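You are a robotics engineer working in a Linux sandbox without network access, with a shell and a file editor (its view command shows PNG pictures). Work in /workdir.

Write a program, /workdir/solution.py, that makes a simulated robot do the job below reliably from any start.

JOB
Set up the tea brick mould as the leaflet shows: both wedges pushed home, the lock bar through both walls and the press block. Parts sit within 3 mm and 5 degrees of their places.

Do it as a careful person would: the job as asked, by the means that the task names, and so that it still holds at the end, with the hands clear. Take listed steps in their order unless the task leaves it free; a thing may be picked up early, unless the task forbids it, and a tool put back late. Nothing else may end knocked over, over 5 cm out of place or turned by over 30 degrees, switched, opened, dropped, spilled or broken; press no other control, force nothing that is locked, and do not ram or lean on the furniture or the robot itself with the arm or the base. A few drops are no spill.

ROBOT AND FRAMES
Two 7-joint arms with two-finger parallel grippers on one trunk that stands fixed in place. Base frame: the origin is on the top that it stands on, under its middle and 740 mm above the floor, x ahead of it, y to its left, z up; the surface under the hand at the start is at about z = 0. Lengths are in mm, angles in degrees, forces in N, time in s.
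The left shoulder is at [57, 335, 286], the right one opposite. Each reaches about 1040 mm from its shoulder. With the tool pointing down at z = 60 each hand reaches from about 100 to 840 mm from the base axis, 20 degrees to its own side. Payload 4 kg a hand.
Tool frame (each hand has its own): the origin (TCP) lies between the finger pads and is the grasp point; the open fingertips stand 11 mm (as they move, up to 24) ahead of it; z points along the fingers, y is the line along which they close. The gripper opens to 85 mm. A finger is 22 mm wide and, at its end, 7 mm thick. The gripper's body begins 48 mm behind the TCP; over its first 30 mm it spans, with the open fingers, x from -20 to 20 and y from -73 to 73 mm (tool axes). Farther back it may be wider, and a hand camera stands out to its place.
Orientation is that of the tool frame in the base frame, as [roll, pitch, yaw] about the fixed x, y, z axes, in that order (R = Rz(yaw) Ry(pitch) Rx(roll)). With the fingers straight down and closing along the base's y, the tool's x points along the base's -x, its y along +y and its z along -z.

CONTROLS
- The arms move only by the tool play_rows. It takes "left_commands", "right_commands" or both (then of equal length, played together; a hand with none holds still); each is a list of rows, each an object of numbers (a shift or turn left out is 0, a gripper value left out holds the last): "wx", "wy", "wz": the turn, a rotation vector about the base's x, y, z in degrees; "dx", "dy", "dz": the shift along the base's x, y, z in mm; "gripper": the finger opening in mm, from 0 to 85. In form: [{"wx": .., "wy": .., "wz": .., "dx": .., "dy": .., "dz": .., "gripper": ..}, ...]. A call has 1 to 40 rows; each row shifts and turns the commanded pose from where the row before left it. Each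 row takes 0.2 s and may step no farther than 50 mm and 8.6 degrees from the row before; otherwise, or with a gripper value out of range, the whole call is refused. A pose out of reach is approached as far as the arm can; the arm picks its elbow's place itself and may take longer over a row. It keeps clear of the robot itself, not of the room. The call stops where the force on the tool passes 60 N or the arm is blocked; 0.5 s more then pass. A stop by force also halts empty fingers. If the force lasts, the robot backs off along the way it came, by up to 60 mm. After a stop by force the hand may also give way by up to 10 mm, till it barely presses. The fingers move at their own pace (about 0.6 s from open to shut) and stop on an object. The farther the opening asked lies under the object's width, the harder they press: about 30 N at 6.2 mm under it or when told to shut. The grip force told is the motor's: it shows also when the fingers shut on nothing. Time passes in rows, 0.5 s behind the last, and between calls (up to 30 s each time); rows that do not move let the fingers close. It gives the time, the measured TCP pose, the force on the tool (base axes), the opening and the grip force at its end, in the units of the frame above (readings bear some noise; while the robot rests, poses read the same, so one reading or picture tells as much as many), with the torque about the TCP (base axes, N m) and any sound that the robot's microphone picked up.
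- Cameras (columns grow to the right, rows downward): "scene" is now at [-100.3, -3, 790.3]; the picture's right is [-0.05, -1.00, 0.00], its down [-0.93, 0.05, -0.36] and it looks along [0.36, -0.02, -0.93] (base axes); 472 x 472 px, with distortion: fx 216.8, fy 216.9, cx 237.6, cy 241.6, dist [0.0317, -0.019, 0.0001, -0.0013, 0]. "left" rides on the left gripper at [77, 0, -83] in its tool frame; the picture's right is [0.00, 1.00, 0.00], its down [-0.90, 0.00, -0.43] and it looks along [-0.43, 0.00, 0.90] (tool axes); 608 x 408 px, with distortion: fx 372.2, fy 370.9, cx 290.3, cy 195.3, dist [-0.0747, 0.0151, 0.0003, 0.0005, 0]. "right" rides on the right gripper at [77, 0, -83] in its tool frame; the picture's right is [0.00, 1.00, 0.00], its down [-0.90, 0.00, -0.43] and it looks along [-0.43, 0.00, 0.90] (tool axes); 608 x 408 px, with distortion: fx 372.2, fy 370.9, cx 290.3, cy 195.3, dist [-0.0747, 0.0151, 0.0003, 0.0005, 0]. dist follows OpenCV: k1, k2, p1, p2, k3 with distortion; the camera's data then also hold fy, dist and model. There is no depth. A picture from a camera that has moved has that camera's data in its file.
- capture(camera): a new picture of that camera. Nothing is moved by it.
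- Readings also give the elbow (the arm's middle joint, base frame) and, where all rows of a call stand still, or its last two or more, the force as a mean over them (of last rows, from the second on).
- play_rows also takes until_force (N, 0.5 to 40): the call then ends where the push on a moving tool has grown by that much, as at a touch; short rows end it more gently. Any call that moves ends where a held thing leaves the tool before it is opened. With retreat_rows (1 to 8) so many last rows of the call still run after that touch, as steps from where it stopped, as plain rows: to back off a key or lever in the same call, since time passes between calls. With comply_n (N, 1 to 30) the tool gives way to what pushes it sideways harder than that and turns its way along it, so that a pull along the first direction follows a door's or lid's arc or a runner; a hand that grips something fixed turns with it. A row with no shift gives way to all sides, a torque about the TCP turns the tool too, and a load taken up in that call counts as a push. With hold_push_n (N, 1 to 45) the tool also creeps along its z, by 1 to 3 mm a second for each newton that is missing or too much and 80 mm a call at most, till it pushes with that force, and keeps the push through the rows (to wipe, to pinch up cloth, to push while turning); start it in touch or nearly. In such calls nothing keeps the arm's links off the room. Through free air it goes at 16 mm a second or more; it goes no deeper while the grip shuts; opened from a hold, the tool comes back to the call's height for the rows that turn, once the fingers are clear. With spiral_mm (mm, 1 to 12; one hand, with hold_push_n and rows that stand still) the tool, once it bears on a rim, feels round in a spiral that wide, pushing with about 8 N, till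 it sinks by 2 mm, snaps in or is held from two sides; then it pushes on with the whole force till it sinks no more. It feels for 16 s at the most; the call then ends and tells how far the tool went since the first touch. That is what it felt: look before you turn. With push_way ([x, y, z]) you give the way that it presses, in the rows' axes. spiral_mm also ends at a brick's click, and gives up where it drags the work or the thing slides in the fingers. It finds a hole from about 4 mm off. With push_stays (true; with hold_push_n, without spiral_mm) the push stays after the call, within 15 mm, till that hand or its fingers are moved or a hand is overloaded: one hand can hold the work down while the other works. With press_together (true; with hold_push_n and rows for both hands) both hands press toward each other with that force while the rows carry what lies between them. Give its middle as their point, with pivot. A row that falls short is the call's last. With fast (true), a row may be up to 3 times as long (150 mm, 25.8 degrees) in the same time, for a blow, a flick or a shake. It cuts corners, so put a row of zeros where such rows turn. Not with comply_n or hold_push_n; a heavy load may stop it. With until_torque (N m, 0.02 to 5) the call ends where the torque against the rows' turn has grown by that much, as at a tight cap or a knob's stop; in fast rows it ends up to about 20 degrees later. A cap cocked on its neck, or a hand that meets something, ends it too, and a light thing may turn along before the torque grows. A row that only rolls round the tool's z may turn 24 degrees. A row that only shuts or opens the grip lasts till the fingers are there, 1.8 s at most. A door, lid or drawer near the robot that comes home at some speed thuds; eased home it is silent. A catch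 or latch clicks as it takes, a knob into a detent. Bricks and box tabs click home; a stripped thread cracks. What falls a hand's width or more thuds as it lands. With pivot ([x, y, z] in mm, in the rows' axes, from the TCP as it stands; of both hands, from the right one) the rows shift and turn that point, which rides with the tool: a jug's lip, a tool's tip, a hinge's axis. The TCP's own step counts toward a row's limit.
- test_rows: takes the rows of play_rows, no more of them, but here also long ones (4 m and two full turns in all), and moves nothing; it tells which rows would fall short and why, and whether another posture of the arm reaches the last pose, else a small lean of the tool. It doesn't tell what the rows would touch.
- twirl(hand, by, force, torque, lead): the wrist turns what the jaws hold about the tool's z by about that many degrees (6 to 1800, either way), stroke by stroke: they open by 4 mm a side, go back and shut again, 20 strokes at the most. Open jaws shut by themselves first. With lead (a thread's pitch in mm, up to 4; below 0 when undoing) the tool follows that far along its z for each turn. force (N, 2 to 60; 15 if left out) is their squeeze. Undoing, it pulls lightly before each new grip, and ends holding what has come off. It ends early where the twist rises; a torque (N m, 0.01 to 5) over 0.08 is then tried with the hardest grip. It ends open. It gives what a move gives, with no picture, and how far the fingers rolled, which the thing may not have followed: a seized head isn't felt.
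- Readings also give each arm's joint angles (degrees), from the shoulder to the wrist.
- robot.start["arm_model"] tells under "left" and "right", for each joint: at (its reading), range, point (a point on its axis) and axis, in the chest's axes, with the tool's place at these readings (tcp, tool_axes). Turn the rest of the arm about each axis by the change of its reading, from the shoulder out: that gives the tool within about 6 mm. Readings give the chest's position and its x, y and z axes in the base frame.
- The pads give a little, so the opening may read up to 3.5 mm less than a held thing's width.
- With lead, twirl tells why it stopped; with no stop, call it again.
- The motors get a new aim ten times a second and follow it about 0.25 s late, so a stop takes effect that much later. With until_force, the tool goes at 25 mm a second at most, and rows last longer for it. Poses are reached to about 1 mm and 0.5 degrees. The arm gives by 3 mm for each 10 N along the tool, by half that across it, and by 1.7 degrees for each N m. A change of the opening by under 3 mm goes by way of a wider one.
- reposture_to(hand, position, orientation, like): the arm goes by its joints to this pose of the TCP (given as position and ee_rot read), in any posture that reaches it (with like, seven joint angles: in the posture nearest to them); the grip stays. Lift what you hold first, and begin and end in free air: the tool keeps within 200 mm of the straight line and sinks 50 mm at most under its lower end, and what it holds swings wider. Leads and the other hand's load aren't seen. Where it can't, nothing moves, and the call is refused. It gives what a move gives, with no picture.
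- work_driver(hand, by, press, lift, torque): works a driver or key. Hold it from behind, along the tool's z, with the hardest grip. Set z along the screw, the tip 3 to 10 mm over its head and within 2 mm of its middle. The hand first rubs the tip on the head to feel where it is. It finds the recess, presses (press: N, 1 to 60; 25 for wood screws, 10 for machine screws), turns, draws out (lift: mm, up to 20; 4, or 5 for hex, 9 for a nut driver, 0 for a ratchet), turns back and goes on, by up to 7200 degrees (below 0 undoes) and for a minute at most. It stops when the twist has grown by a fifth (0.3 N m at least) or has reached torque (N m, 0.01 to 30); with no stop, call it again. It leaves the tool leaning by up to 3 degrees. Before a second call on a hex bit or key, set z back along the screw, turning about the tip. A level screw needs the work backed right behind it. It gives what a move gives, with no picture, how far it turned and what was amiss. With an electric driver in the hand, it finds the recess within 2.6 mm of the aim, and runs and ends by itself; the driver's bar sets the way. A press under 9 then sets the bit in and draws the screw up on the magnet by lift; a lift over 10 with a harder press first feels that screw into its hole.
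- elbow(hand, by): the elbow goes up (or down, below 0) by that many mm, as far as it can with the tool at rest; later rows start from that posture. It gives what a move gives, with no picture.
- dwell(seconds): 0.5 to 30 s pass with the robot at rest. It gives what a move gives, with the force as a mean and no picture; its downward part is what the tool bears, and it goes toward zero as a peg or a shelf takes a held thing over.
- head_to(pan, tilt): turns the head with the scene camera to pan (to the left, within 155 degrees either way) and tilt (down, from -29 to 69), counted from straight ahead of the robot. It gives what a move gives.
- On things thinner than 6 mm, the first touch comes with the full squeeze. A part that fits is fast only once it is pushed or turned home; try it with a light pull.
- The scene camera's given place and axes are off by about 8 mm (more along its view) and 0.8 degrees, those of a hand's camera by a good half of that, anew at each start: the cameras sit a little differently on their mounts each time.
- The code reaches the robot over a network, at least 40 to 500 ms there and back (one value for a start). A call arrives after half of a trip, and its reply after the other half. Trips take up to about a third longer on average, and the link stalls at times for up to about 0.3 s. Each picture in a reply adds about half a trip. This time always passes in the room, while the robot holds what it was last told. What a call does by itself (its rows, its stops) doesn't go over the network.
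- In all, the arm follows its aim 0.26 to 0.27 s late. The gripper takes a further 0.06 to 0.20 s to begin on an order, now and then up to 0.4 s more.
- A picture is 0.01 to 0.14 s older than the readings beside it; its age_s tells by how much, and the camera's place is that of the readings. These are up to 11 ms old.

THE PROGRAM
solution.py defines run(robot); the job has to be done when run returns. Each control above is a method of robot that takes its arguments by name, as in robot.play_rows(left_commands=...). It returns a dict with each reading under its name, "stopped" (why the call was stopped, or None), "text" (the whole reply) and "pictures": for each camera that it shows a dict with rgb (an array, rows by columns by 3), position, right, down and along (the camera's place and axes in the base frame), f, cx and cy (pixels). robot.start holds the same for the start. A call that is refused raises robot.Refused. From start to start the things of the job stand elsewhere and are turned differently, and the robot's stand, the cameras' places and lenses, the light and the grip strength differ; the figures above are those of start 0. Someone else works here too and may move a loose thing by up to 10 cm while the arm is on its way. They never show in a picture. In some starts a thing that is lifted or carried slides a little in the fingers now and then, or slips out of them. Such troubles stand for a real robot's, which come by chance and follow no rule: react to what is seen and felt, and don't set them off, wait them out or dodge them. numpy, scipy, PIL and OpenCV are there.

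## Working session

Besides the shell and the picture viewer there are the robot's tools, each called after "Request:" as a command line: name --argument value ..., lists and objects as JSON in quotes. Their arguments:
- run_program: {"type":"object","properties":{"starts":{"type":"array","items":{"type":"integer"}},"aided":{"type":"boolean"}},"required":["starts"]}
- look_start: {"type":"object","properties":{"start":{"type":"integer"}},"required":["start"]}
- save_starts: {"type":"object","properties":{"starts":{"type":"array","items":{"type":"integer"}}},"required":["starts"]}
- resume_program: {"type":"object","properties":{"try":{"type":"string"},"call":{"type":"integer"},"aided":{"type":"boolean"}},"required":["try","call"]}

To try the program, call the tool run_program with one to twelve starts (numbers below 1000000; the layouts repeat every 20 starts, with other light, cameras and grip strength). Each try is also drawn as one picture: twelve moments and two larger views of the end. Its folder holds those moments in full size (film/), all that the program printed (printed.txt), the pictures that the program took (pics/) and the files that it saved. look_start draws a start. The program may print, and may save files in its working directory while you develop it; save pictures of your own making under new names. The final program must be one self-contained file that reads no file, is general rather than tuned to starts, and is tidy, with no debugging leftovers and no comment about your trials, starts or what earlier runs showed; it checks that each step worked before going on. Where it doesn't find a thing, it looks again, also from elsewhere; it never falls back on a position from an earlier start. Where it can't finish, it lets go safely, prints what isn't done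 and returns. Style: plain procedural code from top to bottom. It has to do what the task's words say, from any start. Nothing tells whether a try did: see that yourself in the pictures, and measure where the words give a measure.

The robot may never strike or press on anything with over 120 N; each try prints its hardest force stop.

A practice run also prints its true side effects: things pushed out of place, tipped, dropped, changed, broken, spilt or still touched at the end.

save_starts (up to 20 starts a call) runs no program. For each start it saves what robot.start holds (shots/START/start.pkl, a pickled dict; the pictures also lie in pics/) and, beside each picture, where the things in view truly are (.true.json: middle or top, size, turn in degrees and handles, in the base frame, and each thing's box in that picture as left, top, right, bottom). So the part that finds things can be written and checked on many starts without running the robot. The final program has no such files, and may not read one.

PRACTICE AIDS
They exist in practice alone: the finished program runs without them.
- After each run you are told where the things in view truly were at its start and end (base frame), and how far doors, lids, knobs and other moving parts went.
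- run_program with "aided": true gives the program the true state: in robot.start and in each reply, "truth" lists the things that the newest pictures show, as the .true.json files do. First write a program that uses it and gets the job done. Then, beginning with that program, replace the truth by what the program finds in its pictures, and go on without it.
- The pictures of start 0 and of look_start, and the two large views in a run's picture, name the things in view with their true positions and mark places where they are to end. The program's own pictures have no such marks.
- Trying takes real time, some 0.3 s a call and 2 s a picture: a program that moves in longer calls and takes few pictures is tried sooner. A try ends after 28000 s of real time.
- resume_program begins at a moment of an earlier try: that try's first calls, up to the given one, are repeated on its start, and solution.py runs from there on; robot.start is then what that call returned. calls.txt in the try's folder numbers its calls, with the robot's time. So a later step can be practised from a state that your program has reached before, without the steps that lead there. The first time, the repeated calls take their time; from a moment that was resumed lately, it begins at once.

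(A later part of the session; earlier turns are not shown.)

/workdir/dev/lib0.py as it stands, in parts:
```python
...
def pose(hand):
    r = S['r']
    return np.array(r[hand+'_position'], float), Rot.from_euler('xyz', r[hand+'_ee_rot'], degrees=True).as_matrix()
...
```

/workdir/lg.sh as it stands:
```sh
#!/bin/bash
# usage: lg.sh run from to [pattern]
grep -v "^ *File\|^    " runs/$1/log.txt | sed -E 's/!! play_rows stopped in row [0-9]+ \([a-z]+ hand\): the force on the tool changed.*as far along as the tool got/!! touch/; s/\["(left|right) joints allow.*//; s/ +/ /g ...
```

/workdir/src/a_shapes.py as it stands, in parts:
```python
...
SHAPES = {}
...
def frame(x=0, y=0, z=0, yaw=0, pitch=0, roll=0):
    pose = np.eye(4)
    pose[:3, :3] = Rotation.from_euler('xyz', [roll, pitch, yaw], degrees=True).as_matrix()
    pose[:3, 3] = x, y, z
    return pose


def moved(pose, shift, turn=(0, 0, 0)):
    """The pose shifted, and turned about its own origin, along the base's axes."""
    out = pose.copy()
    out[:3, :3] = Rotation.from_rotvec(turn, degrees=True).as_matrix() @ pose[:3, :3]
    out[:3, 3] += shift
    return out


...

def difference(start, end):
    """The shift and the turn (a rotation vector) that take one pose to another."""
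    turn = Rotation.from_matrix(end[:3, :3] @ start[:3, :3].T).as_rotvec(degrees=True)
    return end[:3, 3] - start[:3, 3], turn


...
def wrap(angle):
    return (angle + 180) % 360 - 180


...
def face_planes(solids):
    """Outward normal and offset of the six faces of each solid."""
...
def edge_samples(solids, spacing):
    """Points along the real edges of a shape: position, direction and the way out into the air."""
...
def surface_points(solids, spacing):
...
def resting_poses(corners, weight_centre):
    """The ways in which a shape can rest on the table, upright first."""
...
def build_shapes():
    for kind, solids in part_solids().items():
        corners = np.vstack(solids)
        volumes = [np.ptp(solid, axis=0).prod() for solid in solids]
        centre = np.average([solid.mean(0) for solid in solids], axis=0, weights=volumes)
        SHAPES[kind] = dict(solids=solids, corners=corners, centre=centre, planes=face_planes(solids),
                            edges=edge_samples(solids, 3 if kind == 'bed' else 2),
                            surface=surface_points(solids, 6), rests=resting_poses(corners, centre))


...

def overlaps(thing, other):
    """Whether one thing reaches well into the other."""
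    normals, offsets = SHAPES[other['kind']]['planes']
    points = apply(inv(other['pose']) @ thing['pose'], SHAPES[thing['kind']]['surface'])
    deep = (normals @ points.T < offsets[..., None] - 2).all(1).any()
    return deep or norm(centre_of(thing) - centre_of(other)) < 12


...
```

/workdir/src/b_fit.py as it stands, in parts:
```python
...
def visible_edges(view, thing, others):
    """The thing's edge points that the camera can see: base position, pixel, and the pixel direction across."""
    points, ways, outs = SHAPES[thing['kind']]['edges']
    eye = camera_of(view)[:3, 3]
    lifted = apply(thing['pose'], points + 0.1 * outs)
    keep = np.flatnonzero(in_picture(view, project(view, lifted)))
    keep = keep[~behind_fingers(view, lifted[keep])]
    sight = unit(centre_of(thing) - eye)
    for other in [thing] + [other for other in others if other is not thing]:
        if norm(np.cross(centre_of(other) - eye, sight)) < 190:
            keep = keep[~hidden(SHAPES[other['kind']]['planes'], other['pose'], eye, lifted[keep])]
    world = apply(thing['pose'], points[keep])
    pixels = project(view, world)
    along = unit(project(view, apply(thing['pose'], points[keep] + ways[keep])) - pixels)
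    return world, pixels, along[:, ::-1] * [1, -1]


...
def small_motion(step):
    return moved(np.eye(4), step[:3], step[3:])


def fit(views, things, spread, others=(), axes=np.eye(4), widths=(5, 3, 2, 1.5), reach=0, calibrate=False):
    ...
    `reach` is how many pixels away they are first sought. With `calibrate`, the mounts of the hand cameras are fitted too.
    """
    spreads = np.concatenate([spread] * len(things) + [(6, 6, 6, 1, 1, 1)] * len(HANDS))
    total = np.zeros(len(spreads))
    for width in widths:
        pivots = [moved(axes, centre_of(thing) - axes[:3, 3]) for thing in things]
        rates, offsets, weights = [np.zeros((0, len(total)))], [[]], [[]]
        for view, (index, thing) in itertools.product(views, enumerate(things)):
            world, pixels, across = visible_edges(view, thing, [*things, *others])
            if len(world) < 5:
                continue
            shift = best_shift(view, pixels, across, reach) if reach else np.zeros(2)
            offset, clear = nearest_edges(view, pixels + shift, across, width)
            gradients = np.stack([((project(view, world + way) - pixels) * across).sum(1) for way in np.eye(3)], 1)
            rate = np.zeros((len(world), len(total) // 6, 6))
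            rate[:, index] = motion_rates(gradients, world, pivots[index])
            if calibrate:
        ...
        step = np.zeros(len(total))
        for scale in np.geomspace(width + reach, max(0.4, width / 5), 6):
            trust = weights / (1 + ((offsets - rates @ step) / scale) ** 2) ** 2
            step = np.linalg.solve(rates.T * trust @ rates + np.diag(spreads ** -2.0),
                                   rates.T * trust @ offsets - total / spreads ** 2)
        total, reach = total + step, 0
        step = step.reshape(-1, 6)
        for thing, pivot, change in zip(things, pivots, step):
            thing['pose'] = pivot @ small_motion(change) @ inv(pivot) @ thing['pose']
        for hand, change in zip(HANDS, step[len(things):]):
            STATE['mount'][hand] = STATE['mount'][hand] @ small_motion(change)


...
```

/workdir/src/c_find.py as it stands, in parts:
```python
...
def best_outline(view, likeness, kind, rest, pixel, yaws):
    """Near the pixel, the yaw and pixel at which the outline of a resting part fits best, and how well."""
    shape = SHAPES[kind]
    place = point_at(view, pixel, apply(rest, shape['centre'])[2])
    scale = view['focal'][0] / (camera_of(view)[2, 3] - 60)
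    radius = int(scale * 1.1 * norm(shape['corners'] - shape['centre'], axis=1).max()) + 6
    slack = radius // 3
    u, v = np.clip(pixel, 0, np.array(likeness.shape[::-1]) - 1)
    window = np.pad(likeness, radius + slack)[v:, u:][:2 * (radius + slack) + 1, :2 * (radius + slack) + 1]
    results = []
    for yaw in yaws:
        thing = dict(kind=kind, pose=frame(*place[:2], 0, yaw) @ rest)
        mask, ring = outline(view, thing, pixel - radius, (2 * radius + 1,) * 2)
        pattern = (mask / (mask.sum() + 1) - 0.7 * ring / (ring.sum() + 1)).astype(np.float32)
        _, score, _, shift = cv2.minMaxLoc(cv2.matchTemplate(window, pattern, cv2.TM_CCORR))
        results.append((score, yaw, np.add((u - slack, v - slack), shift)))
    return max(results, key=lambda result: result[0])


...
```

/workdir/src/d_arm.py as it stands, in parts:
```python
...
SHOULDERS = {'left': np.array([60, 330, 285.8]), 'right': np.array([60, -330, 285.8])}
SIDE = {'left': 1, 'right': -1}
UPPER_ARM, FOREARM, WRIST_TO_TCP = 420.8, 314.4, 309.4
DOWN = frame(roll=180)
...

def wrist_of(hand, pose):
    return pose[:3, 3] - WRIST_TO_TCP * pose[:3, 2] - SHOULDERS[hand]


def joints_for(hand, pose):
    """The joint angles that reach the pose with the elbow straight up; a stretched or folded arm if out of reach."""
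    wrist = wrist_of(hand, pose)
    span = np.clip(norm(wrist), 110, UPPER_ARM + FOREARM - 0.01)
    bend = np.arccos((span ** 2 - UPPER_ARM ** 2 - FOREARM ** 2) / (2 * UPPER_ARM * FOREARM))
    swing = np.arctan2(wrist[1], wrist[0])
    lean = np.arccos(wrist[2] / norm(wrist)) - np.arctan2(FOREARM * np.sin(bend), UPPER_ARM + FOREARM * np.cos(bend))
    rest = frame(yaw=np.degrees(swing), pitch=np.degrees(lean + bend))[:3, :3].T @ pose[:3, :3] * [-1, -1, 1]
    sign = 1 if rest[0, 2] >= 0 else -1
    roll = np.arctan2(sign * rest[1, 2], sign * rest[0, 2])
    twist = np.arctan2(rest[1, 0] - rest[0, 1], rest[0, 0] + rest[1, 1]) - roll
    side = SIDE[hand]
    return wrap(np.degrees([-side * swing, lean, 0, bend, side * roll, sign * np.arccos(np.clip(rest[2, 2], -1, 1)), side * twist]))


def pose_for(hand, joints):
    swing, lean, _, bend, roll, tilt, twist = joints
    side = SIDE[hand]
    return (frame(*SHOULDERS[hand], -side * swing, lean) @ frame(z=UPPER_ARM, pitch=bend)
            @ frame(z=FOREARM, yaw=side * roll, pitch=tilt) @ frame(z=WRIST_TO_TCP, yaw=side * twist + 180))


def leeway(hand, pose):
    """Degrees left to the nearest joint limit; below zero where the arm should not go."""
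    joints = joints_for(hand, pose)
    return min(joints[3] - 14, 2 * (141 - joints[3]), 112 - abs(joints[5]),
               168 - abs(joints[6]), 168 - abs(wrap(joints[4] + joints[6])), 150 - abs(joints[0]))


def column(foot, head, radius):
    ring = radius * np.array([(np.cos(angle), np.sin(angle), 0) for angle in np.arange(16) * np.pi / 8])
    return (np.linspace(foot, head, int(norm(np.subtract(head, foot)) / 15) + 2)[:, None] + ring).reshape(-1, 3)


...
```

View /tmp/a.png

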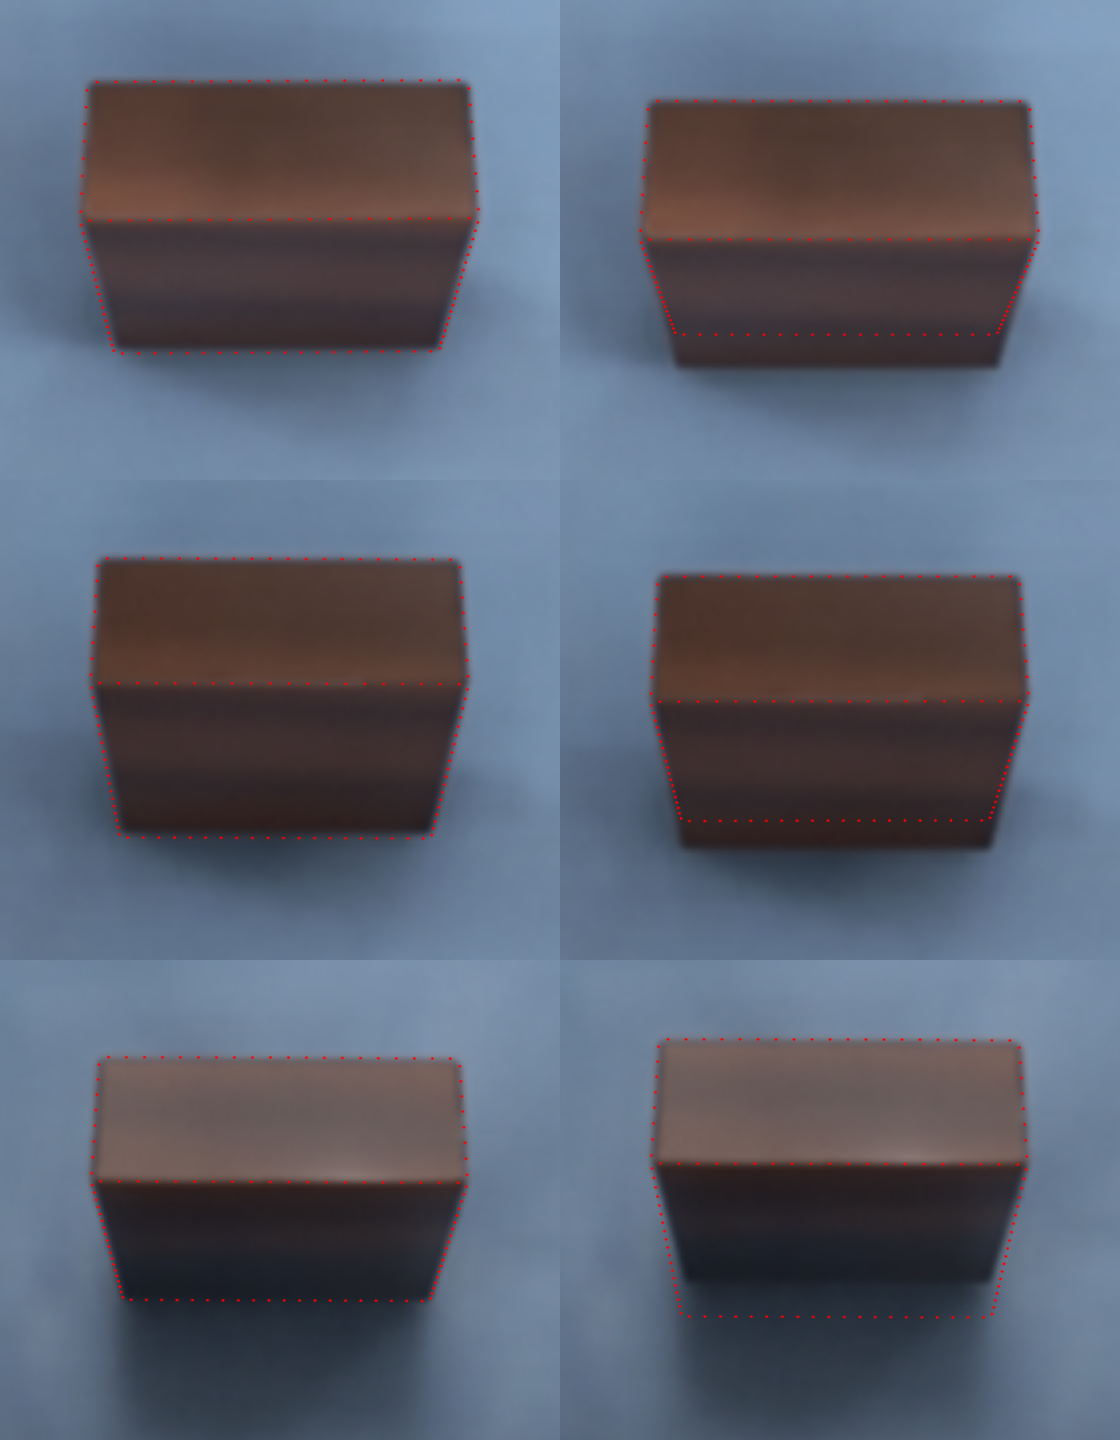

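```bash
cd /workdir && cp -r src dev/src_v1 && python - <<'EOF'
import re
def sub(f,a,b,n=1):
    s=open(f).read(); assert a in s,(f,a); open(f,'w').write(s.replace(a,b) if n==0 else s.replace(a,b,n))
f='src/a_shapes.py'
sub(f,"""def difference(start, end):""",'''def backed(pose, distance):
    """The tool pose drawn back along the fingers."""
    return moved(pose, -distance * pose[:3, 2])


def difference(start, end):''')
sub(f,"""    out = pose.copy()
    out[2, 3] += height
    return out""","""    out = pose.copy()
    out[..., 2, 3] += height
    return out""")
sub(f,"""        SHAPES[kind] = dict(solids=solids, corners=corners, centre=centre, planes=face_planes(solids),
                            edges=edge_samples(solids, 3 if kind == 'bed' else 2),
                            surface=surface_points(solids, 6), rests=resting_poses(corners, centre))
""","""        rests = resting_poses(corners, centre)
        if kind == 'short wall':
            rests = [rest for rest in rests if rest[2, :3].sum() > 0]
        SHAPES[kind] = dict(solids=solids, corners=corners, centre=centre, planes=face_planes(solids),
                            edges=edge_samples(solids, 3 if kind == 'bed' else 2), surface=surface_points(solids, 6),
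                            rests=rests[:1] if kind in ('bed', 'lock bar') else rests)
""")
sub(f,"""def overlaps(thing, other):""",'''def put(thing, pose):
    """Give a thing a new pose; the parts that sit in it go along."""
    for part in thing.get('parts', ()):
        part['pose'] = pose @ inv(thing['pose']) @ part['pose']
    thing['pose'] = pose


def without(things, *some):
    return [thing for thing in things if not any(thing is other for other in some)]


def overlaps(thing, other):''')
f='src/b_fit.py'
sub(f,"for other in [thing] + [other for other in others if other is not thing]:","for other in [thing, *without(others, thing)]:")
sub(f,"thing['pose'] = pivot @ small_motion(change) @ inv(pivot) @ thing['pose']","put(thing, pivot @ small_motion(change) @ inv(pivot) @ thing['pose'])")
sub(f,"visible_edges(view, thing, [*things, *others])","visible_edges(view, thing, [*things, *without(others, *things)])")
f='src/c_find.py'
sub(f,"""    results = []
    for turn in (0, 180)""","""    results, others = [], without(others, thing)
    for turn in (0, 180)""")
f='src/d_arm.py'
s=open(f).read()
a=s.index('def wrist_of'); b=s.index('def pose_for')
s=s[:a]+'''def joints_for(hand, pose):
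    """The joint angles that reach a pose (or each of many) with the elbow up; a stretched or folded arm if out of reach."""
    x, y, z = (pose[..., :3, 3] - WRIST_TO_TCP * pose[..., :3, 2] - SHOULDERS[hand]).T
    span = np.clip(np.sqrt(x * x + y * y + z * z), 110, UPPER_ARM + FOREARM - 0.01)
    bend = np.arccos((span ** 2 - UPPER_ARM ** 2 - FOREARM ** 2) / (2 * UPPER_ARM * FOREARM))
    swing = np.arctan2(y, x)
    lean = np.arctan2(np.hypot(x, y), z) - np.arctan2(FOREARM * np.sin(bend), UPPER_ARM + FOREARM * np.cos(bend))
    forearm = Rotation.from_euler('yz', np.transpose([lean + bend, swing]))
    (xx, yx, _), (xy, yy, _), (xz, yz, zz) = (forearm.inv().as_matrix() @ pose[..., :3, :3] * [-1, -1, 1]).T
    sign = np.where(xz >= 0, 1, -1)
    roll = np.arctan2(sign * yz, sign * xz)
    tilt = sign * np.arccos(np.clip(zz, -1, 1))
    twist = np.arctan2(yx - xy, xx + yy) - roll
    side = SIDE[hand]
    return wrap(np.degrees([-side * swing, lean, 0 * lean, bend, side * roll, tilt, side * twist]))


'''+s[b:]
a=s.index('def leeway'); b=s.index('def column')
s=s[:a]+'''def leeway(hand, pose):
    """Degrees left to the nearest joint limit; below zero where the arm should not go."""
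    swing, _, _, bend, roll, tilt, twist = joints_for(hand, pose)
    return np.min([bend - 14, 2 * (141 - bend), 112 - abs(tilt), 168 - abs(twist),
                   168 - abs(wrap(roll + twist)), 150 - abs(swing)], axis=0)


'''+s[b:]
open(f,'w').write(s)
EOF
export OMP_NUM_THREADS=1 OPENBLAS_NUM_THREADS=1
cat > /tmp/t.py <<'EOF'
exec(open('/workdir/dev/data.py').read())
P=[frame(400+i*10,100,100,40*i,10*i,5)@DOWN for i in range(4)]
print(joints_for('left',np.array(P)).T); print(joints_for('left',P[2]), leeway('left',P[2]), leeway('left',np.array(P)))
print(abs(pose_for('left',joints_for('left',P[2]))-P[2]).max())
for k in SHAPES: print(k,[r[2,:3].round(2).tolist() for r in SHAPES[k]['rests']], len(SHAPES[k]['surface']))
EOF
python /tmp/t.py; W=150 ./lg.sh 012_start9 44 157 "line_to \((5|4|1),|touch|pick" | cut -d' ' -f1,4- | head -90
```

```text
[[ 37.08  31.41   0.   107.44   5.71  44.32 -41.28]
 [ 27.91  35.3    0.   100.57  -9.19  52.94 -61.35]
 [ 17.91  33.39   0.   108.53 -29.88  44.55 -74.33]
 [ 14.71  28.62   0.   127.86 -79.12  25.02 -59.4 ]]
[ 17.91  33.39   0.   108.53 -29.88  44.55 -74.33] 63.791225428608286 [67.12 59.06 63.79 26.28]
2.2737367544323206e-13
bed [[0.0, 0.0, 1.0]] 4278
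plate [[0.0, 0.0, 1.0], [0.0, 1.0, 0.0], [-1.0, 0.0, 0.0], [1.0, 0.0, 0.0], [-0.0, -1.0, 0.0], [-0.0, 0.0, -1.0]] 554
long wall [[0.0, 0.0, 1.0], [-1.0, 0.0, 0.0], [-0.0, -1.0, 0.0], [0.0, 1.0, 0.0], [1.0, 0.0, 0.0], [-0.0, 0.0, -1.0]] 1284
short wall [[0.0, 0.0, 1.0], [0.0, 1.0, 0.0], [1.0, 0.0, 0.0]] 202
wedge [[0.0, 0.0, 1.0], [-0.0, -0.99, 0.13], [0.0, 1.0, 0.0], [1.0, 0.0, 0.0], [-1.0, 0.0, 0.0], [-0.0, 0.0, -1.0]] 156
press block [[0.0, 0.0, 1.0], [1.0, 0.0, 0.0], [-1.0, 0.0, 0.0], [-0.0, -0.93, -0.37], [0.0, 0.93, -0.37], [-0.0, 0.0, -1.0]] 1012
lock bar [[0.0, 0.0, 1.0]] 222
[48 (4,) uf5 err [0.38 -0.18 -0.09 0.08 0.22 -0.23] F [1.3, 0.4, -3.7] op 52.6
[50 (5,) err [0.13 0.05 -0.53 -0.16 -0.01 0.28] F [-0.3, 0.2, -4.3] op 52.6
[51 touch"]
[51 (1,) uf4 err [-0.47 -0.35 1.87 -0.07 0.1 -0.22] F [-0.1, 0.3, -2.4] op 52.6
[52 (4,) uf8 err [-0.37 -0.15 -0.43 -0.16 -0.01 -0.22] F [-0.1, 0.1, -3.1] op 52.6
[53 touch"]
[53 (1,) uf6 err [0.43 -0.25 4.87 -0.06 0. 0.38] F [-0.2, 0.6, -2.7] op 52.6
[55 (5,) err [-0.1 0. -0.1 -0. -0. 0.1] F [-0.8, -0.3, 0.2] op 59.6
[62 (5,) uf6 err [0.13 -0.69 -0.82 0.1 0.02 0.31] F [0.6, 0.4, -0.4] op 30.8
[63 (5,) err [0.33 -0.89 0.18 0.1 0.02 0.31] F [0.4, -0.4, -0.6] op 30.8
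[64 (5,) err [-0.37 0.51 0.38 -0.41 0.03 -0.19] F [0.3, 1.0, 0.4] op 30.8
[67 True long wall left grip [0. 0. 68.71 180. -0. 180. ] cost -1.6
[70 (4,) uf5 err [-0.45 0.18 0.08 0.05 0.01 -0.27] F [-0.6, 0.7, -0.6] op 14.7
[72 (5,) err [0.7 -0.52 -0.38 0.11 -0.01 -0.26] F [0.4, 0.8, 0.0] op 14.7
[73 (5,) err [-0.7 0.58 -0.08 -0.41 0.14 0.24] F [0.4, 0.0, -2.0] op 14.7
[74 (5,) err [-0.1 -0.32 0.72 0.11 -0.01 0.24] F [0.8, 0.5, -0.6] op 14.7
[75 (5,) err [-0.1 -0.42 0.42 0.11 -0.01 -0.26] F [-0.2, 0.0, -0.9] op 14.7
[76 (5,) err [0. 0.58 -0.18 0.11 -0.01 -0.26] F [0.9, 0.7, -0.9] op 14.7
[77 (5,) err [0.1 -0.32 -0.58 0.11 -0.01 0.24] F [0.3, 0.1, -0.9] op 14.7
[78 (1,) uf4 err [0.2 0.18 0.12 -0.31 0.15 0.14] F [0.9, 0.6, -0.6] op 14.7
[79 (4,) uf8 err [-0.1 -0.02 0.02 0.21 0. 0.14] F [0.0, -0.2, -0.7] op 14.7
[80 touch"]
[80 (1,) uf6 err [0.2 -0.22 4.72 0.04 -0.32 -0.06] F [-0.1, 0.2, 0.6] op 14.7
[82 (5,) err [-0.3 0.4 -0.1 0. 0. 0. ] F [-0.5, 0.0, -0.7] op 21.3
[90 (5,) uf6 err [-0.52 0.42 0.59 0.12 -0.07 0.06] F [0.6, -0.4, 0.6] op 30.3
[91 (5,) err [-0.02 0.02 0.19 -0.32 0.03 -0.44] F [0.4, -0.2, 0.4] op 30.3
[94 True long wall right grip [-0. 0. 68.71 180. 0. 180. ] cost -1.6
[97 (4,) uf5 err [0.14 -0.37 0.51 0.18 -0.17 0.11] F [0.7, 0.0, -1.2] op 14.8
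[99 (5,) err [-0.23 0.35 -0.12 -0.4 0.02 -0.38] F [0.2, -0.3, -0.5] op 14.8
[100 (5,) err [-0.23 0.25 -0.32 0.11 -0.03 0.12] F [-0.9, 0.1, -2.0] op 14.8
[101 (1,) uf4 err [-0.13 0.15 0.38 0.11 -0.03 0.12] F [-0.1, 0.7, -0.8] op 14.8
[102 (4,) uf8 err [-0.03 0.15 0.28 0.11 -0.03 0.12] F [0.1, -0.3, -0.7] op 14.8
[103 touch"]
[103 (1,) uf6 err [0.27 0.25 5.18 -0.02 0.26 0.02] F [0.5, 0.2, 0.8] op 14.8
[105 (5,) err [0.3 -0.9 0. 0. 0. 0. ] F [1.0, 0.3, -0.6] op 20.9
[110 (5,) uf6 err [0.13 -0.52 0.85 -0. -0. 0.08] F [-0.5, -0.7, 0.3] op 28.5
[111 (5,) err [0.93 -0.32 -0.45 -0. -0. 0.08] F [0.1, 0.2, 0.0] op 28.5
[112 (5,) err [0.13 0.88 -0.35 0.05 -0.09 -0.42] F [0.0, 0.5, -0.1] op 28.5
[113 (5,) err [0.13 -0.42 0.75 0.05 -0.09 0.08] F [0.2, 0.4, 0.2] op 28.5
[116 True short wall right grip [0. 0. 39.75 180. 0. 0. ] cost -1.7
[120 (5,) err [-0.48 -0.33 -0.1 0.02 -0.17 -0.12] F [-0.4, -0.2, -1.0] op 12.0
[121 (4,) uf5 err [0.32 0.57 -0.21 -0.08 -0.18 0.38] F [0.5, 0.0, 0.3] op 12.0
[123 (5,) err [0.28 -0.28 0.55 -0.03 0.22 -0.07] F [-0.2, -0.2, -0.5] op 12.0
[124 (5,) err [-0.52 0.02 -0.45 -0.03 0.22 -0.17] F [0.1, -0.3, 0.4] op 12.0
[125 (5,) err [0.38 -0.28 0.45 0.34 -0.34 -0.17] F [0.6, 0.5, 0.5] op 12.0
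[126 (5,) err [-0.42 0.42 -0.85 -0.03 0.22 0.43] F [0.2, -0.4, -0.8] op 12.0
[127 (5,) err [0.28 -0.18 0.15 -0.17 -0.3 -0.17] F [-0.2, -0.6, -0.2] op 12.0
[128 (5,) err [0.18 0.02 0.15 -0.03 0.22 -0.07] F [-0.5, -0.5, 0.5] op 12.0
[129 (1,) uf4 err [-0.12 -0.18 0.25 -0.13 0.21 -0.07] F [-0.8, 0.0, -0.4] op 12.0
[130 (4,) uf8 err [-0.22 0.02 -1.75 0.32 -0.14 0.23] F [-2.4, -0.8, -0.2] op 12.0
[131 (1,) uf6 err [0.08 0.12 3.45 0.12 -0.17 -0.37] F [-2.4, -0.5, 3.9] op 12.0
[133 (5,) err [0.1 0.8 -2.2 -0.51 0.04 -0. ] F [-0.2, -0.6, -0.4] op 18.9
[140 (5,) uf6 err [0.62 -0.22 0.65 0.04 -0.09 -0.13] F [-0.7, -0.2, 0.5] op 27.6
[141 (5,) err [-0.38 -0.32 -0.45 0. 0.22 0.18] F [0.2, 0.5, 0.7] op 27.6
[144 True short wall right grip [0. 0. 39.75 180. -0. 180. ] cost -1.7
[149 (4,) uf5 err [0.46 0.85 0.02 0.12 -0.02 0.1 ] F [1.0, 0.4, 0.1] op 11.9
[151 (5,) err [0.08 -0.32 -0.4 0.04 0.04 0.17] F [0.1, 0.0, -0.8] op 11.9
[152 (1,) uf4 err [0.18 -0.02 0.1 -0.37 0.09 0.17] F [1.1, 0.1, 0.0] op 11.9
[153 (4,) uf8 err [0.18 -0.42 -0.9 0.04 0.04 -0.33] F [-0.2, 0.8, 0.0] op 11.9
[154 touch"]
[154 (1,) uf6 err [-0.02 0.68 4. -0.24 -0.19 -0.13] F [-0.9, -0.1, 1.5] op 11.9
[156 (5,) err [0.1 -0.3 0. 0. 0. 0. ] F [0.1, 0.7, -0.3] op 19.0
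```

```bash
cd /workdir && cat > solution.py <<'EOF'
import numpy as np
def run(robot):
    f=open('log.txt','w')
    r=robot.reposture_to(hand='right',position=[400,-100,200],orientation=[180,0,30])
    p0=np.array(r['right_position'])
    def go(tag,rows,**k):
        r=robot.play_rows(right_commands=rows,**k)
        print(tag,np.round(np.array(r['right_position'])-p0,1),np.round((np.array(r['right_ee_rot'])-[180,0,30]+180)%360-180,2),r['right_joint angles'],file=f)
    Z=dict(dx=0)
    for i in range(3): go('still',[Z]*3)
    for s in (1,-1):
        for i in range(8): go(f'x{s*.15}',[dict(dx=.15*s),Z,Z])
    for s in (1,-1):
        for i in range(8): go(f'wz{s*.1}',[dict(wz=.1*s),Z,Z])
    for i in range(10): go('down2',[dict(dz=-1),dict(dz=-1),Z,Z])
    for i in range(6): go('down2 uf',[dict(dz=-1),dict(dz=-1),Z,Z],until_force=5)
    for i in range(6): go('down2 nopause',[dict(dz=-1),dict(dz=-1)])
    for i in range(6): go('down2 long',[dict(dz=-1),dict(dz=-1)]+[Z]*10)
    f.close()
EOF
```

```text
(no output)
```

Request:
run_program --starts '[9]' --aided true

```text
start 9: the program ran to its end; ended at 104 s after 64 calls; force stops 0; side effects: none; picture: runs/013_start9/film.png
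truly, at the start (base frame, mm): iron mould bed middle [330.0, 9.0, 19.0], turned -174.0 degrees; brass pattern plate middle [295.0, 237.0, 6.0], turned 56.0 degrees; long mould wall middle [412.0, 198.0, 36.0], turned -80.0 degrees; short mould wall middle [187.0, 159.0, 18.0], turned -155.0 degrees; dark wedge middle [356.0, 333.0, 19.0], turned 62.0 degrees; long mould wall middle [394.0, -160.0, 36.0], turned -76.0 degrees; short mould wall middle [414.0, -295.0, 18.0], turned 119.0 degrees; dark wedge middle [233.0, -260.0, 19.0], turned 19.0 degrees; press block middle [153.0, 30.0, 31.0], turned 56.0 degrees; steel lock bar middle [293.0, -162.0, 5.0], turned -71.0 degrees; brick mould leaflet middle [575.0, 37.0, 133.0], turned -85.0 degrees
truly, at the end (base frame, mm): iron mould bed middle [330.0, 9.0, 19.0], turned -174.0 degrees; brass pattern plate middle [295.0, 237.0, 6.0], turned 56.0 degrees; long mould wall middle [412.0, 198.0, 36.0], turned -80.0 degrees; short mould wall middle [187.0, 159.0, 18.0], turned -155.0 degrees; dark wedge middle [356.0, 333.0, 19.0], turned 62.0 degrees; long mould wall middle [394.0, -160.0, 36.0], turned -76.0 degrees; short mould wall middle [414.0, -295.0, 18.0], turned 119.0 degrees; dark wedge middle [233.0, -260.0, 19.0], turned 19.0 degrees; press block middle [153.0, 30.0, 31.0], turned 56.0 degrees; steel lock bar middle [293.0, -162.0, 5.0], turned -71.0 degrees; brick mould leaflet middle [575.0, 37.0, 133.0], turned -85.0 degrees
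```

```bash
cd /workdir && cat $(ls -d runs/* | tail -1)/log.txt
```

```text
still [ 0.1  0.  -0.2] [0.  0.2 0. ] [70.6, 26.3, 52.2, 103.6, -23.3, 61.8, 20.0]
still [ 0.1  0.  -0.2] [0.  0.2 0. ] [70.6, 26.3, 52.2, 103.6, -23.3, 61.8, 20.0]
still [ 0.1  0.  -0.2] [0.  0.2 0. ] [70.6, 26.3, 52.2, 103.6, -23.3, 61.8, 20.0]
x0.15 [ 0.1  0.  -0.2] [0.  0.2 0. ] [70.6, 26.3, 52.2, 103.6, -23.3, 61.8, 20.0]
x0.15 [ 0.1  0.  -0.1] [0.  0.2 0. ] [70.6, 26.3, 52.2, 103.6, -23.3, 61.8, 20.0]
x0.15 [ 0.1  0.  -0.1] [0.  0.2 0. ] [70.6, 26.3, 52.2, 103.6, -23.3, 61.8, 20.0]
x0.15 [ 0.1  0.  -0.1] [0.  0.2 0. ] [70.6, 26.3, 52.2, 103.6, -23.3, 61.8, 20.0]
x0.15 [ 0.1  0.  -0.2] [0.  0.2 0. ] [70.6, 26.3, 52.2, 103.6, -23.3, 61.8, 20.0]
x0.15 [ 0.1  0.  -0.2] [0.  0.2 0. ] [70.6, 26.3, 52.2, 103.6, -23.3, 61.8, 20.0]
x0.15 [ 0.1  0.  -0.2] [0.  0.2 0. ] [70.6, 26.3, 52.2, 103.6, -23.3, 61.8, 20.0]
x0.15 [ 0.1  0.  -0.2] [0.  0.2 0. ] [70.6, 26.3, 52.2, 103.6, -23.3, 61.8, 20.0]
x-0.15 [ 0.1  0.  -0.2] [0.  0.2 0. ] [70.6, 26.3, 52.2, 103.6, -23.3, 61.8, 20.0]
x-0.15 [ 0.1  0.  -0.1] [0.  0.2 0. ] [70.6, 26.3, 52.2, 103.6, -23.3, 61.8, 20.0]
x-0.15 [ 0.1  0.  -0.1] [0.  0.2 0. ] [70.6, 26.3, 52.2, 103.6, -23.3, 61.8, 20.0]
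x-0.15 [ 0.1  0.  -0.1] [0.  0.2 0. ] [70.6, 26.3, 52.2, 103.6, -23.3, 61.8, 20.0]
x-0.15 [ 0.1  0.  -0.1] [0.  0.2 0. ] [70.6, 26.3, 52.2, 103.6, -23.3, 61.8, 20.0]
x-0.15 [ 0.1  0.  -0.2] [0.  0.2 0. ] [70.6, 26.3, 52.2, 103.6, -23.3, 61.8, 20.0]
x-0.15 [ 0.1  0.  -0.2] [0.  0.2 0. ] [70.6, 26.3, 52.2, 103.6, -23.3, 61.8, 20.0]
x-0.15 [ 0.1  0.  -0.2] [0.  0.2 0. ] [70.6, 26.3, 52.2, 103.6, -23.3, 61.8, 20.0]
wz0.1 [ 0.1  0.  -0.2] [0.  0.2 0. ] [70.6, 26.3, 52.2, 103.6, -23.3, 61.8, 20.0]
wz0.1 [ 0.1  0.  -0.1] [0.  0.2 0. ] [70.6, 26.3, 52.2, 103.6, -23.3, 61.8, 20.0]
wz0.1 [ 0.1  0.  -0.1] [0.  0.2 0.5] [70.5, 26.2, 52.0, 103.6, -23.2, 61.8, 20.5]
wz0.1 [ 0.1  0.  -0.2] [0.  0.2 0.5] [70.5, 26.2, 52.0, 103.6, -23.2, 61.8, 20.5]
wz0.1 [ 0.1  0.  -0.2] [0.  0.2 0.5] [70.5, 26.2, 52.0, 103.6, -23.2, 61.8, 20.4]
wz0.1 [ 0.1  0.  -0.2] [0.  0.2 0.5] [70.5, 26.2, 52.0, 103.6, -23.2, 61.8, 20.5]
wz0.1 [ 0.1  0.  -0.2] [0.  0.2 0.5] [70.5, 26.2, 52.0, 103.6, -23.2, 61.8, 20.5]
wz0.1 [ 0.1  0.  -0.2] [0.  0.2 1. ] [70.4, 26.2, 51.9, 103.6, -23.1, 61.7, 20.9]
wz-0.1 [ 0.1  0.  -0.2] [0.  0.2 1. ] [70.4, 26.2, 51.9, 103.6, -23.1, 61.7, 20.9]
wz-0.1 [0.2 0.  0.6] [0.  0.2 0.5] [70.6, 26.1, 52.0, 103.5, -23.1, 61.9, 20.4]
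wz-0.1 [-0.1 -0.1 -0.5] [0.  0.2 0.5] [70.5, 26.2, 52.0, 103.6, -23.2, 61.8, 20.4]
wz-0.1 [-0.1  0.  -0.5] [0.  0.2 0.5] [70.5, 26.2, 52.0, 103.6, -23.2, 61.8, 20.4]
wz-0.1 [-0.1  0.  -0.5] [0.  0.2 0.5] [70.5, 26.2, 52.0, 103.6, -23.2, 61.8, 20.4]
wz-0.1 [-0.1  0.  -0.5] [0.  0.2 0.5] [70.5, 26.2, 52.0, 103.6, -23.2, 61.8, 20.4]
wz-0.1 [-0.1  0.  -0.5] [0.  0.2 0. ] [70.6, 26.3, 52.1, 103.6, -23.3, 61.8, 20.0]
wz-0.1 [-0.1  0.  -0.5] [0.  0.2 0. ] [70.6, 26.2, 52.1, 103.6, -23.3, 61.8, 20.0]
down2 [ 0.4  0.3 -2.6] [0.  0.2 0. ] [70.4, 26.5, 51.9, 103.8, -23.5, 61.4, 20.1]
down2 [ 0.2  0.2 -3.6] [0.  0.2 0. ] [70.3, 26.5, 51.8, 103.9, -23.5, 61.3, 20.2]
down2 [ 0.4  0.3 -5.6] [0.  0.2 0. ] [70.2, 26.7, 51.7, 104.1, -23.7, 61.0, 20.3]
down2 [ 0.1  0.2 -8.1] [0.  0.2 0. ] [70.1, 26.9, 51.5, 104.4, -23.9, 60.6, 20.5]
down2 [  0.3   0.2 -10.4] [0.  0.2 0. ] [70.0, 27.0, 51.3, 104.6, -24.1, 60.3, 20.6]
down2 [  0.2   0.4 -12.5] [0.  0.2 0. ] [69.9, 27.2, 51.2, 104.7, -24.2, 60.0, 20.7]
down2 [  0.    0.4 -14.3] [ 0.   0.2 -0.1] [69.7, 27.4, 51.0, 104.9, -24.4, 59.7, 20.9]
down2 [  0.    0.  -16.1] [0.  0.2 0. ] [69.6, 27.5, 50.9, 105.1, -24.5, 59.4, 21.0]
down2 [ -0.7   0.2 -18.5] [0.  0.2 0. ] [69.6, 27.6, 50.7, 105.4, -24.7, 59.0, 21.1]
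down2 [ -0.1   0.7 -19.5] [0.  0.2 0. ] [70.1, 28.1, 51.7, 105.5, -25.4, 59.1, 21.9]
down2 uf [ -0.1  -0.6 -21.9] [0.  0.2 0. ] [69.9, 28.2, 51.6, 105.8, -25.6, 58.7, 22.1]
down2 uf [ -0.1  -0.1 -24.4] [0.  0.2 0. ] [69.7, 28.4, 51.4, 105.9, -25.8, 58.4, 22.3]
down2 uf [  0.   -0.3 -26.3] [0.  0.2 0. ] [69.6, 28.6, 51.2, 106.1, -26.0, 58.1, 22.4]
down2 uf [  0.2  -0.2 -28.3] [ 0.   0.2 -0.1] [69.4, 28.8, 51.0, 106.2, -26.2, 57.8, 22.6]
down2 uf [  0.1   0.1 -30.4] [ 0.   0.2 -0.1] [69.3, 29.0, 50.8, 106.4, -26.4, 57.5, 22.7]
down2 uf [  0.1   0.2 -32.1] [0.  0.2 0. ] [69.2, 29.2, 50.7, 106.5, -26.6, 57.2, 22.9]
down2 nopause [  0.1  -0.5 -34.9] [ 0.   0.2 -0.1] [68.9, 29.3, 50.5, 106.8, -26.8, 56.8, 23.1]
down2 nopause [  0.3  -0.3 -36.6] [0.  0.2 0. ] [68.8, 29.5, 50.3, 107.0, -26.9, 56.5, 23.3]
down2 nopause [ -0.1  -0.8 -37.8] [ 0.   0.2 -0.1] [68.7, 29.6, 50.2, 107.1, -27.0, 56.3, 23.3]
down2 nopause [  0.4  -0.4 -40.1] [ 0.   0.2 -0.1] [68.6, 29.8, 50.0, 107.2, -27.3, 56.0, 23.5]
down2 nopause [  0.4   0.1 -42.5] [0.  0.2 0. ] [68.4, 30.0, 49.8, 107.3, -27.5, 55.7, 23.6]
down2 nopause [ -0.5   0.7 -44.8] [0.  0.2 0. ] [68.4, 30.2, 49.6, 107.6, -27.7, 55.3, 23.7]
down2 long [  0.5   0.2 -45.4] [0.  0.2 0. ] [68.2, 30.3, 49.5, 107.5, -27.8, 55.2, 23.9]
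down2 long [  0.8   0.6 -48.1] [0.  0.2 0. ] [68.0, 30.6, 49.3, 107.7, -28.0, 54.9, 24.1]
down2 long [ -0.3  -0.3 -50.4] [0.  0.2 0. ] [68.0, 30.6, 49.1, 108.1, -28.2, 54.4, 24.2]
down2 long [  0.5  -0.2 -52.2] [0.  0.2 0. ] [67.7, 30.9, 48.9, 108.1, -28.4, 54.2, 24.5]
down2 long [ -0.3  -0.1 -54.5] [0.  0.2 0. ] [67.6, 31.0, 48.7, 108.4, -28.6, 53.8, 24.6]
down2 long [  0.2  -0.2 -56.8] [0.  0.2 0. ] [67.5, 31.2, 48.5, 108.5, -28.8, 53.5, 24.7]
```

```bash
cd /workdir && cat > solution.py <<'EOF'
import numpy as np
def run(robot):
    f=open('log.txt','w')
    r=robot.reposture_to(hand='right',position=[400,-100,200],orientation=[180,0,30],like=[-34,20,0,115,0,45,0])
    p0=np.array([400,-100,200.]); c=np.zeros(3)
    def go(tag,rows,**k):
        r=robot.play_rows(right_commands=rows,**k)
        for q in rows: c[:]+=[q.get('dx',0),q.get('dy',0),q.get('dz',0)]
        p=np.array(r['right_position'])-p0
        print(tag,'cmd',c.round(2),'err',np.round(p-c,1),np.round((np.array(r['right_ee_rot'])-[180,0,30]+180)%360-180,2),r['right_joint angles'],file=f)
    Z=dict(dx=0)
    go('still',[Z]*3)
    for i in range(14): go('x.15',[dict(dx=.15),Z])
    for i in range(8): go('x.4',[dict(dx=.4),Z])
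    for i in range(8): go('y.4',[dict(dy=.4),Z])
    for i in range(6): go('updown',[dict(dz=4),dict(dz=-4),Z])
    for i in range(8): go('updown+.2',[dict(dz=4,dx=.2),dict(dz=-4),Z])
    for i in range(6): go('updown slow',[dict(dz=4)]+[dict(dz=-.5)]*8+[Z])
    for i in range(6): go('updown fast',[dict(dz=20),dict(dz=-20),Z])
    for i in range(4):
        r=robot.reposture_to(hand='right',position=[400+i*.2,-100,200],orientation=[180,0,30],like=r['right_joint angles']); print(r['right_position'],r['right_ee_rot'],r['time'],file=f)
    f.close()
EOF
```

```text
(no output)
```

Request:
run_program --starts '[9]' --aided true

```text
start 9: the program ran to its end; ended at 92 s after 62 calls; force stops 0; side effects: none; picture: runs/014_start9/film.png
truly, at the start (base frame, mm): iron mould bed middle [330.0, 9.0, 19.0], turned -174.0 degrees; brass pattern plate middle [295.0, 237.0, 6.0], turned 56.0 degrees; long mould wall middle [412.0, 198.0, 36.0], turned -80.0 degrees; short mould wall middle [187.0, 159.0, 18.0], turned -155.0 degrees; dark wedge middle [356.0, 333.0, 19.0], turned 62.0 degrees; long mould wall middle [394.0, -160.0, 36.0], turned -76.0 degrees; short mould wall middle [414.0, -295.0, 18.0], turned 119.0 degrees; dark wedge middle [233.0, -260.0, 19.0], turned 19.0 degrees; press block middle [153.0, 30.0, 31.0], turned 56.0 degrees; steel lock bar middle [293.0, -162.0, 5.0], turned -71.0 degrees; brick mould leaflet middle [575.0, 37.0, 133.0], turned -85.0 degrees
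truly, at the end (base frame, mm): iron mould bed middle [330.0, 9.0, 19.0], turned -174.0 degrees; brass pattern plate middle [295.0, 237.0, 6.0], turned 56.0 degrees; long mould wall middle [412.0, 198.0, 36.0], turned -80.0 degrees; short mould wall middle [187.0, 159.0, 18.0], turned -155.0 degrees; dark wedge middle [356.0, 333.0, 19.0], turned 62.0 degrees; long mould wall middle [394.0, -160.0, 36.0], turned -76.0 degrees; short mould wall middle [414.0, -295.0, 18.0], turned 119.0 degrees; dark wedge middle [233.0, -260.0, 19.0], turned 19.0 degrees; press block middle [153.0, 30.0, 31.0], turned 56.0 degrees; steel lock bar middle [293.0, -162.0, 5.0], turned -71.0 degrees; brick mould leaflet middle [575.0, 37.0, 133.0], turned -85.0 degrees; flask collar middle [350.0, -485.0, 15.0], turned -90.0 degrees
```

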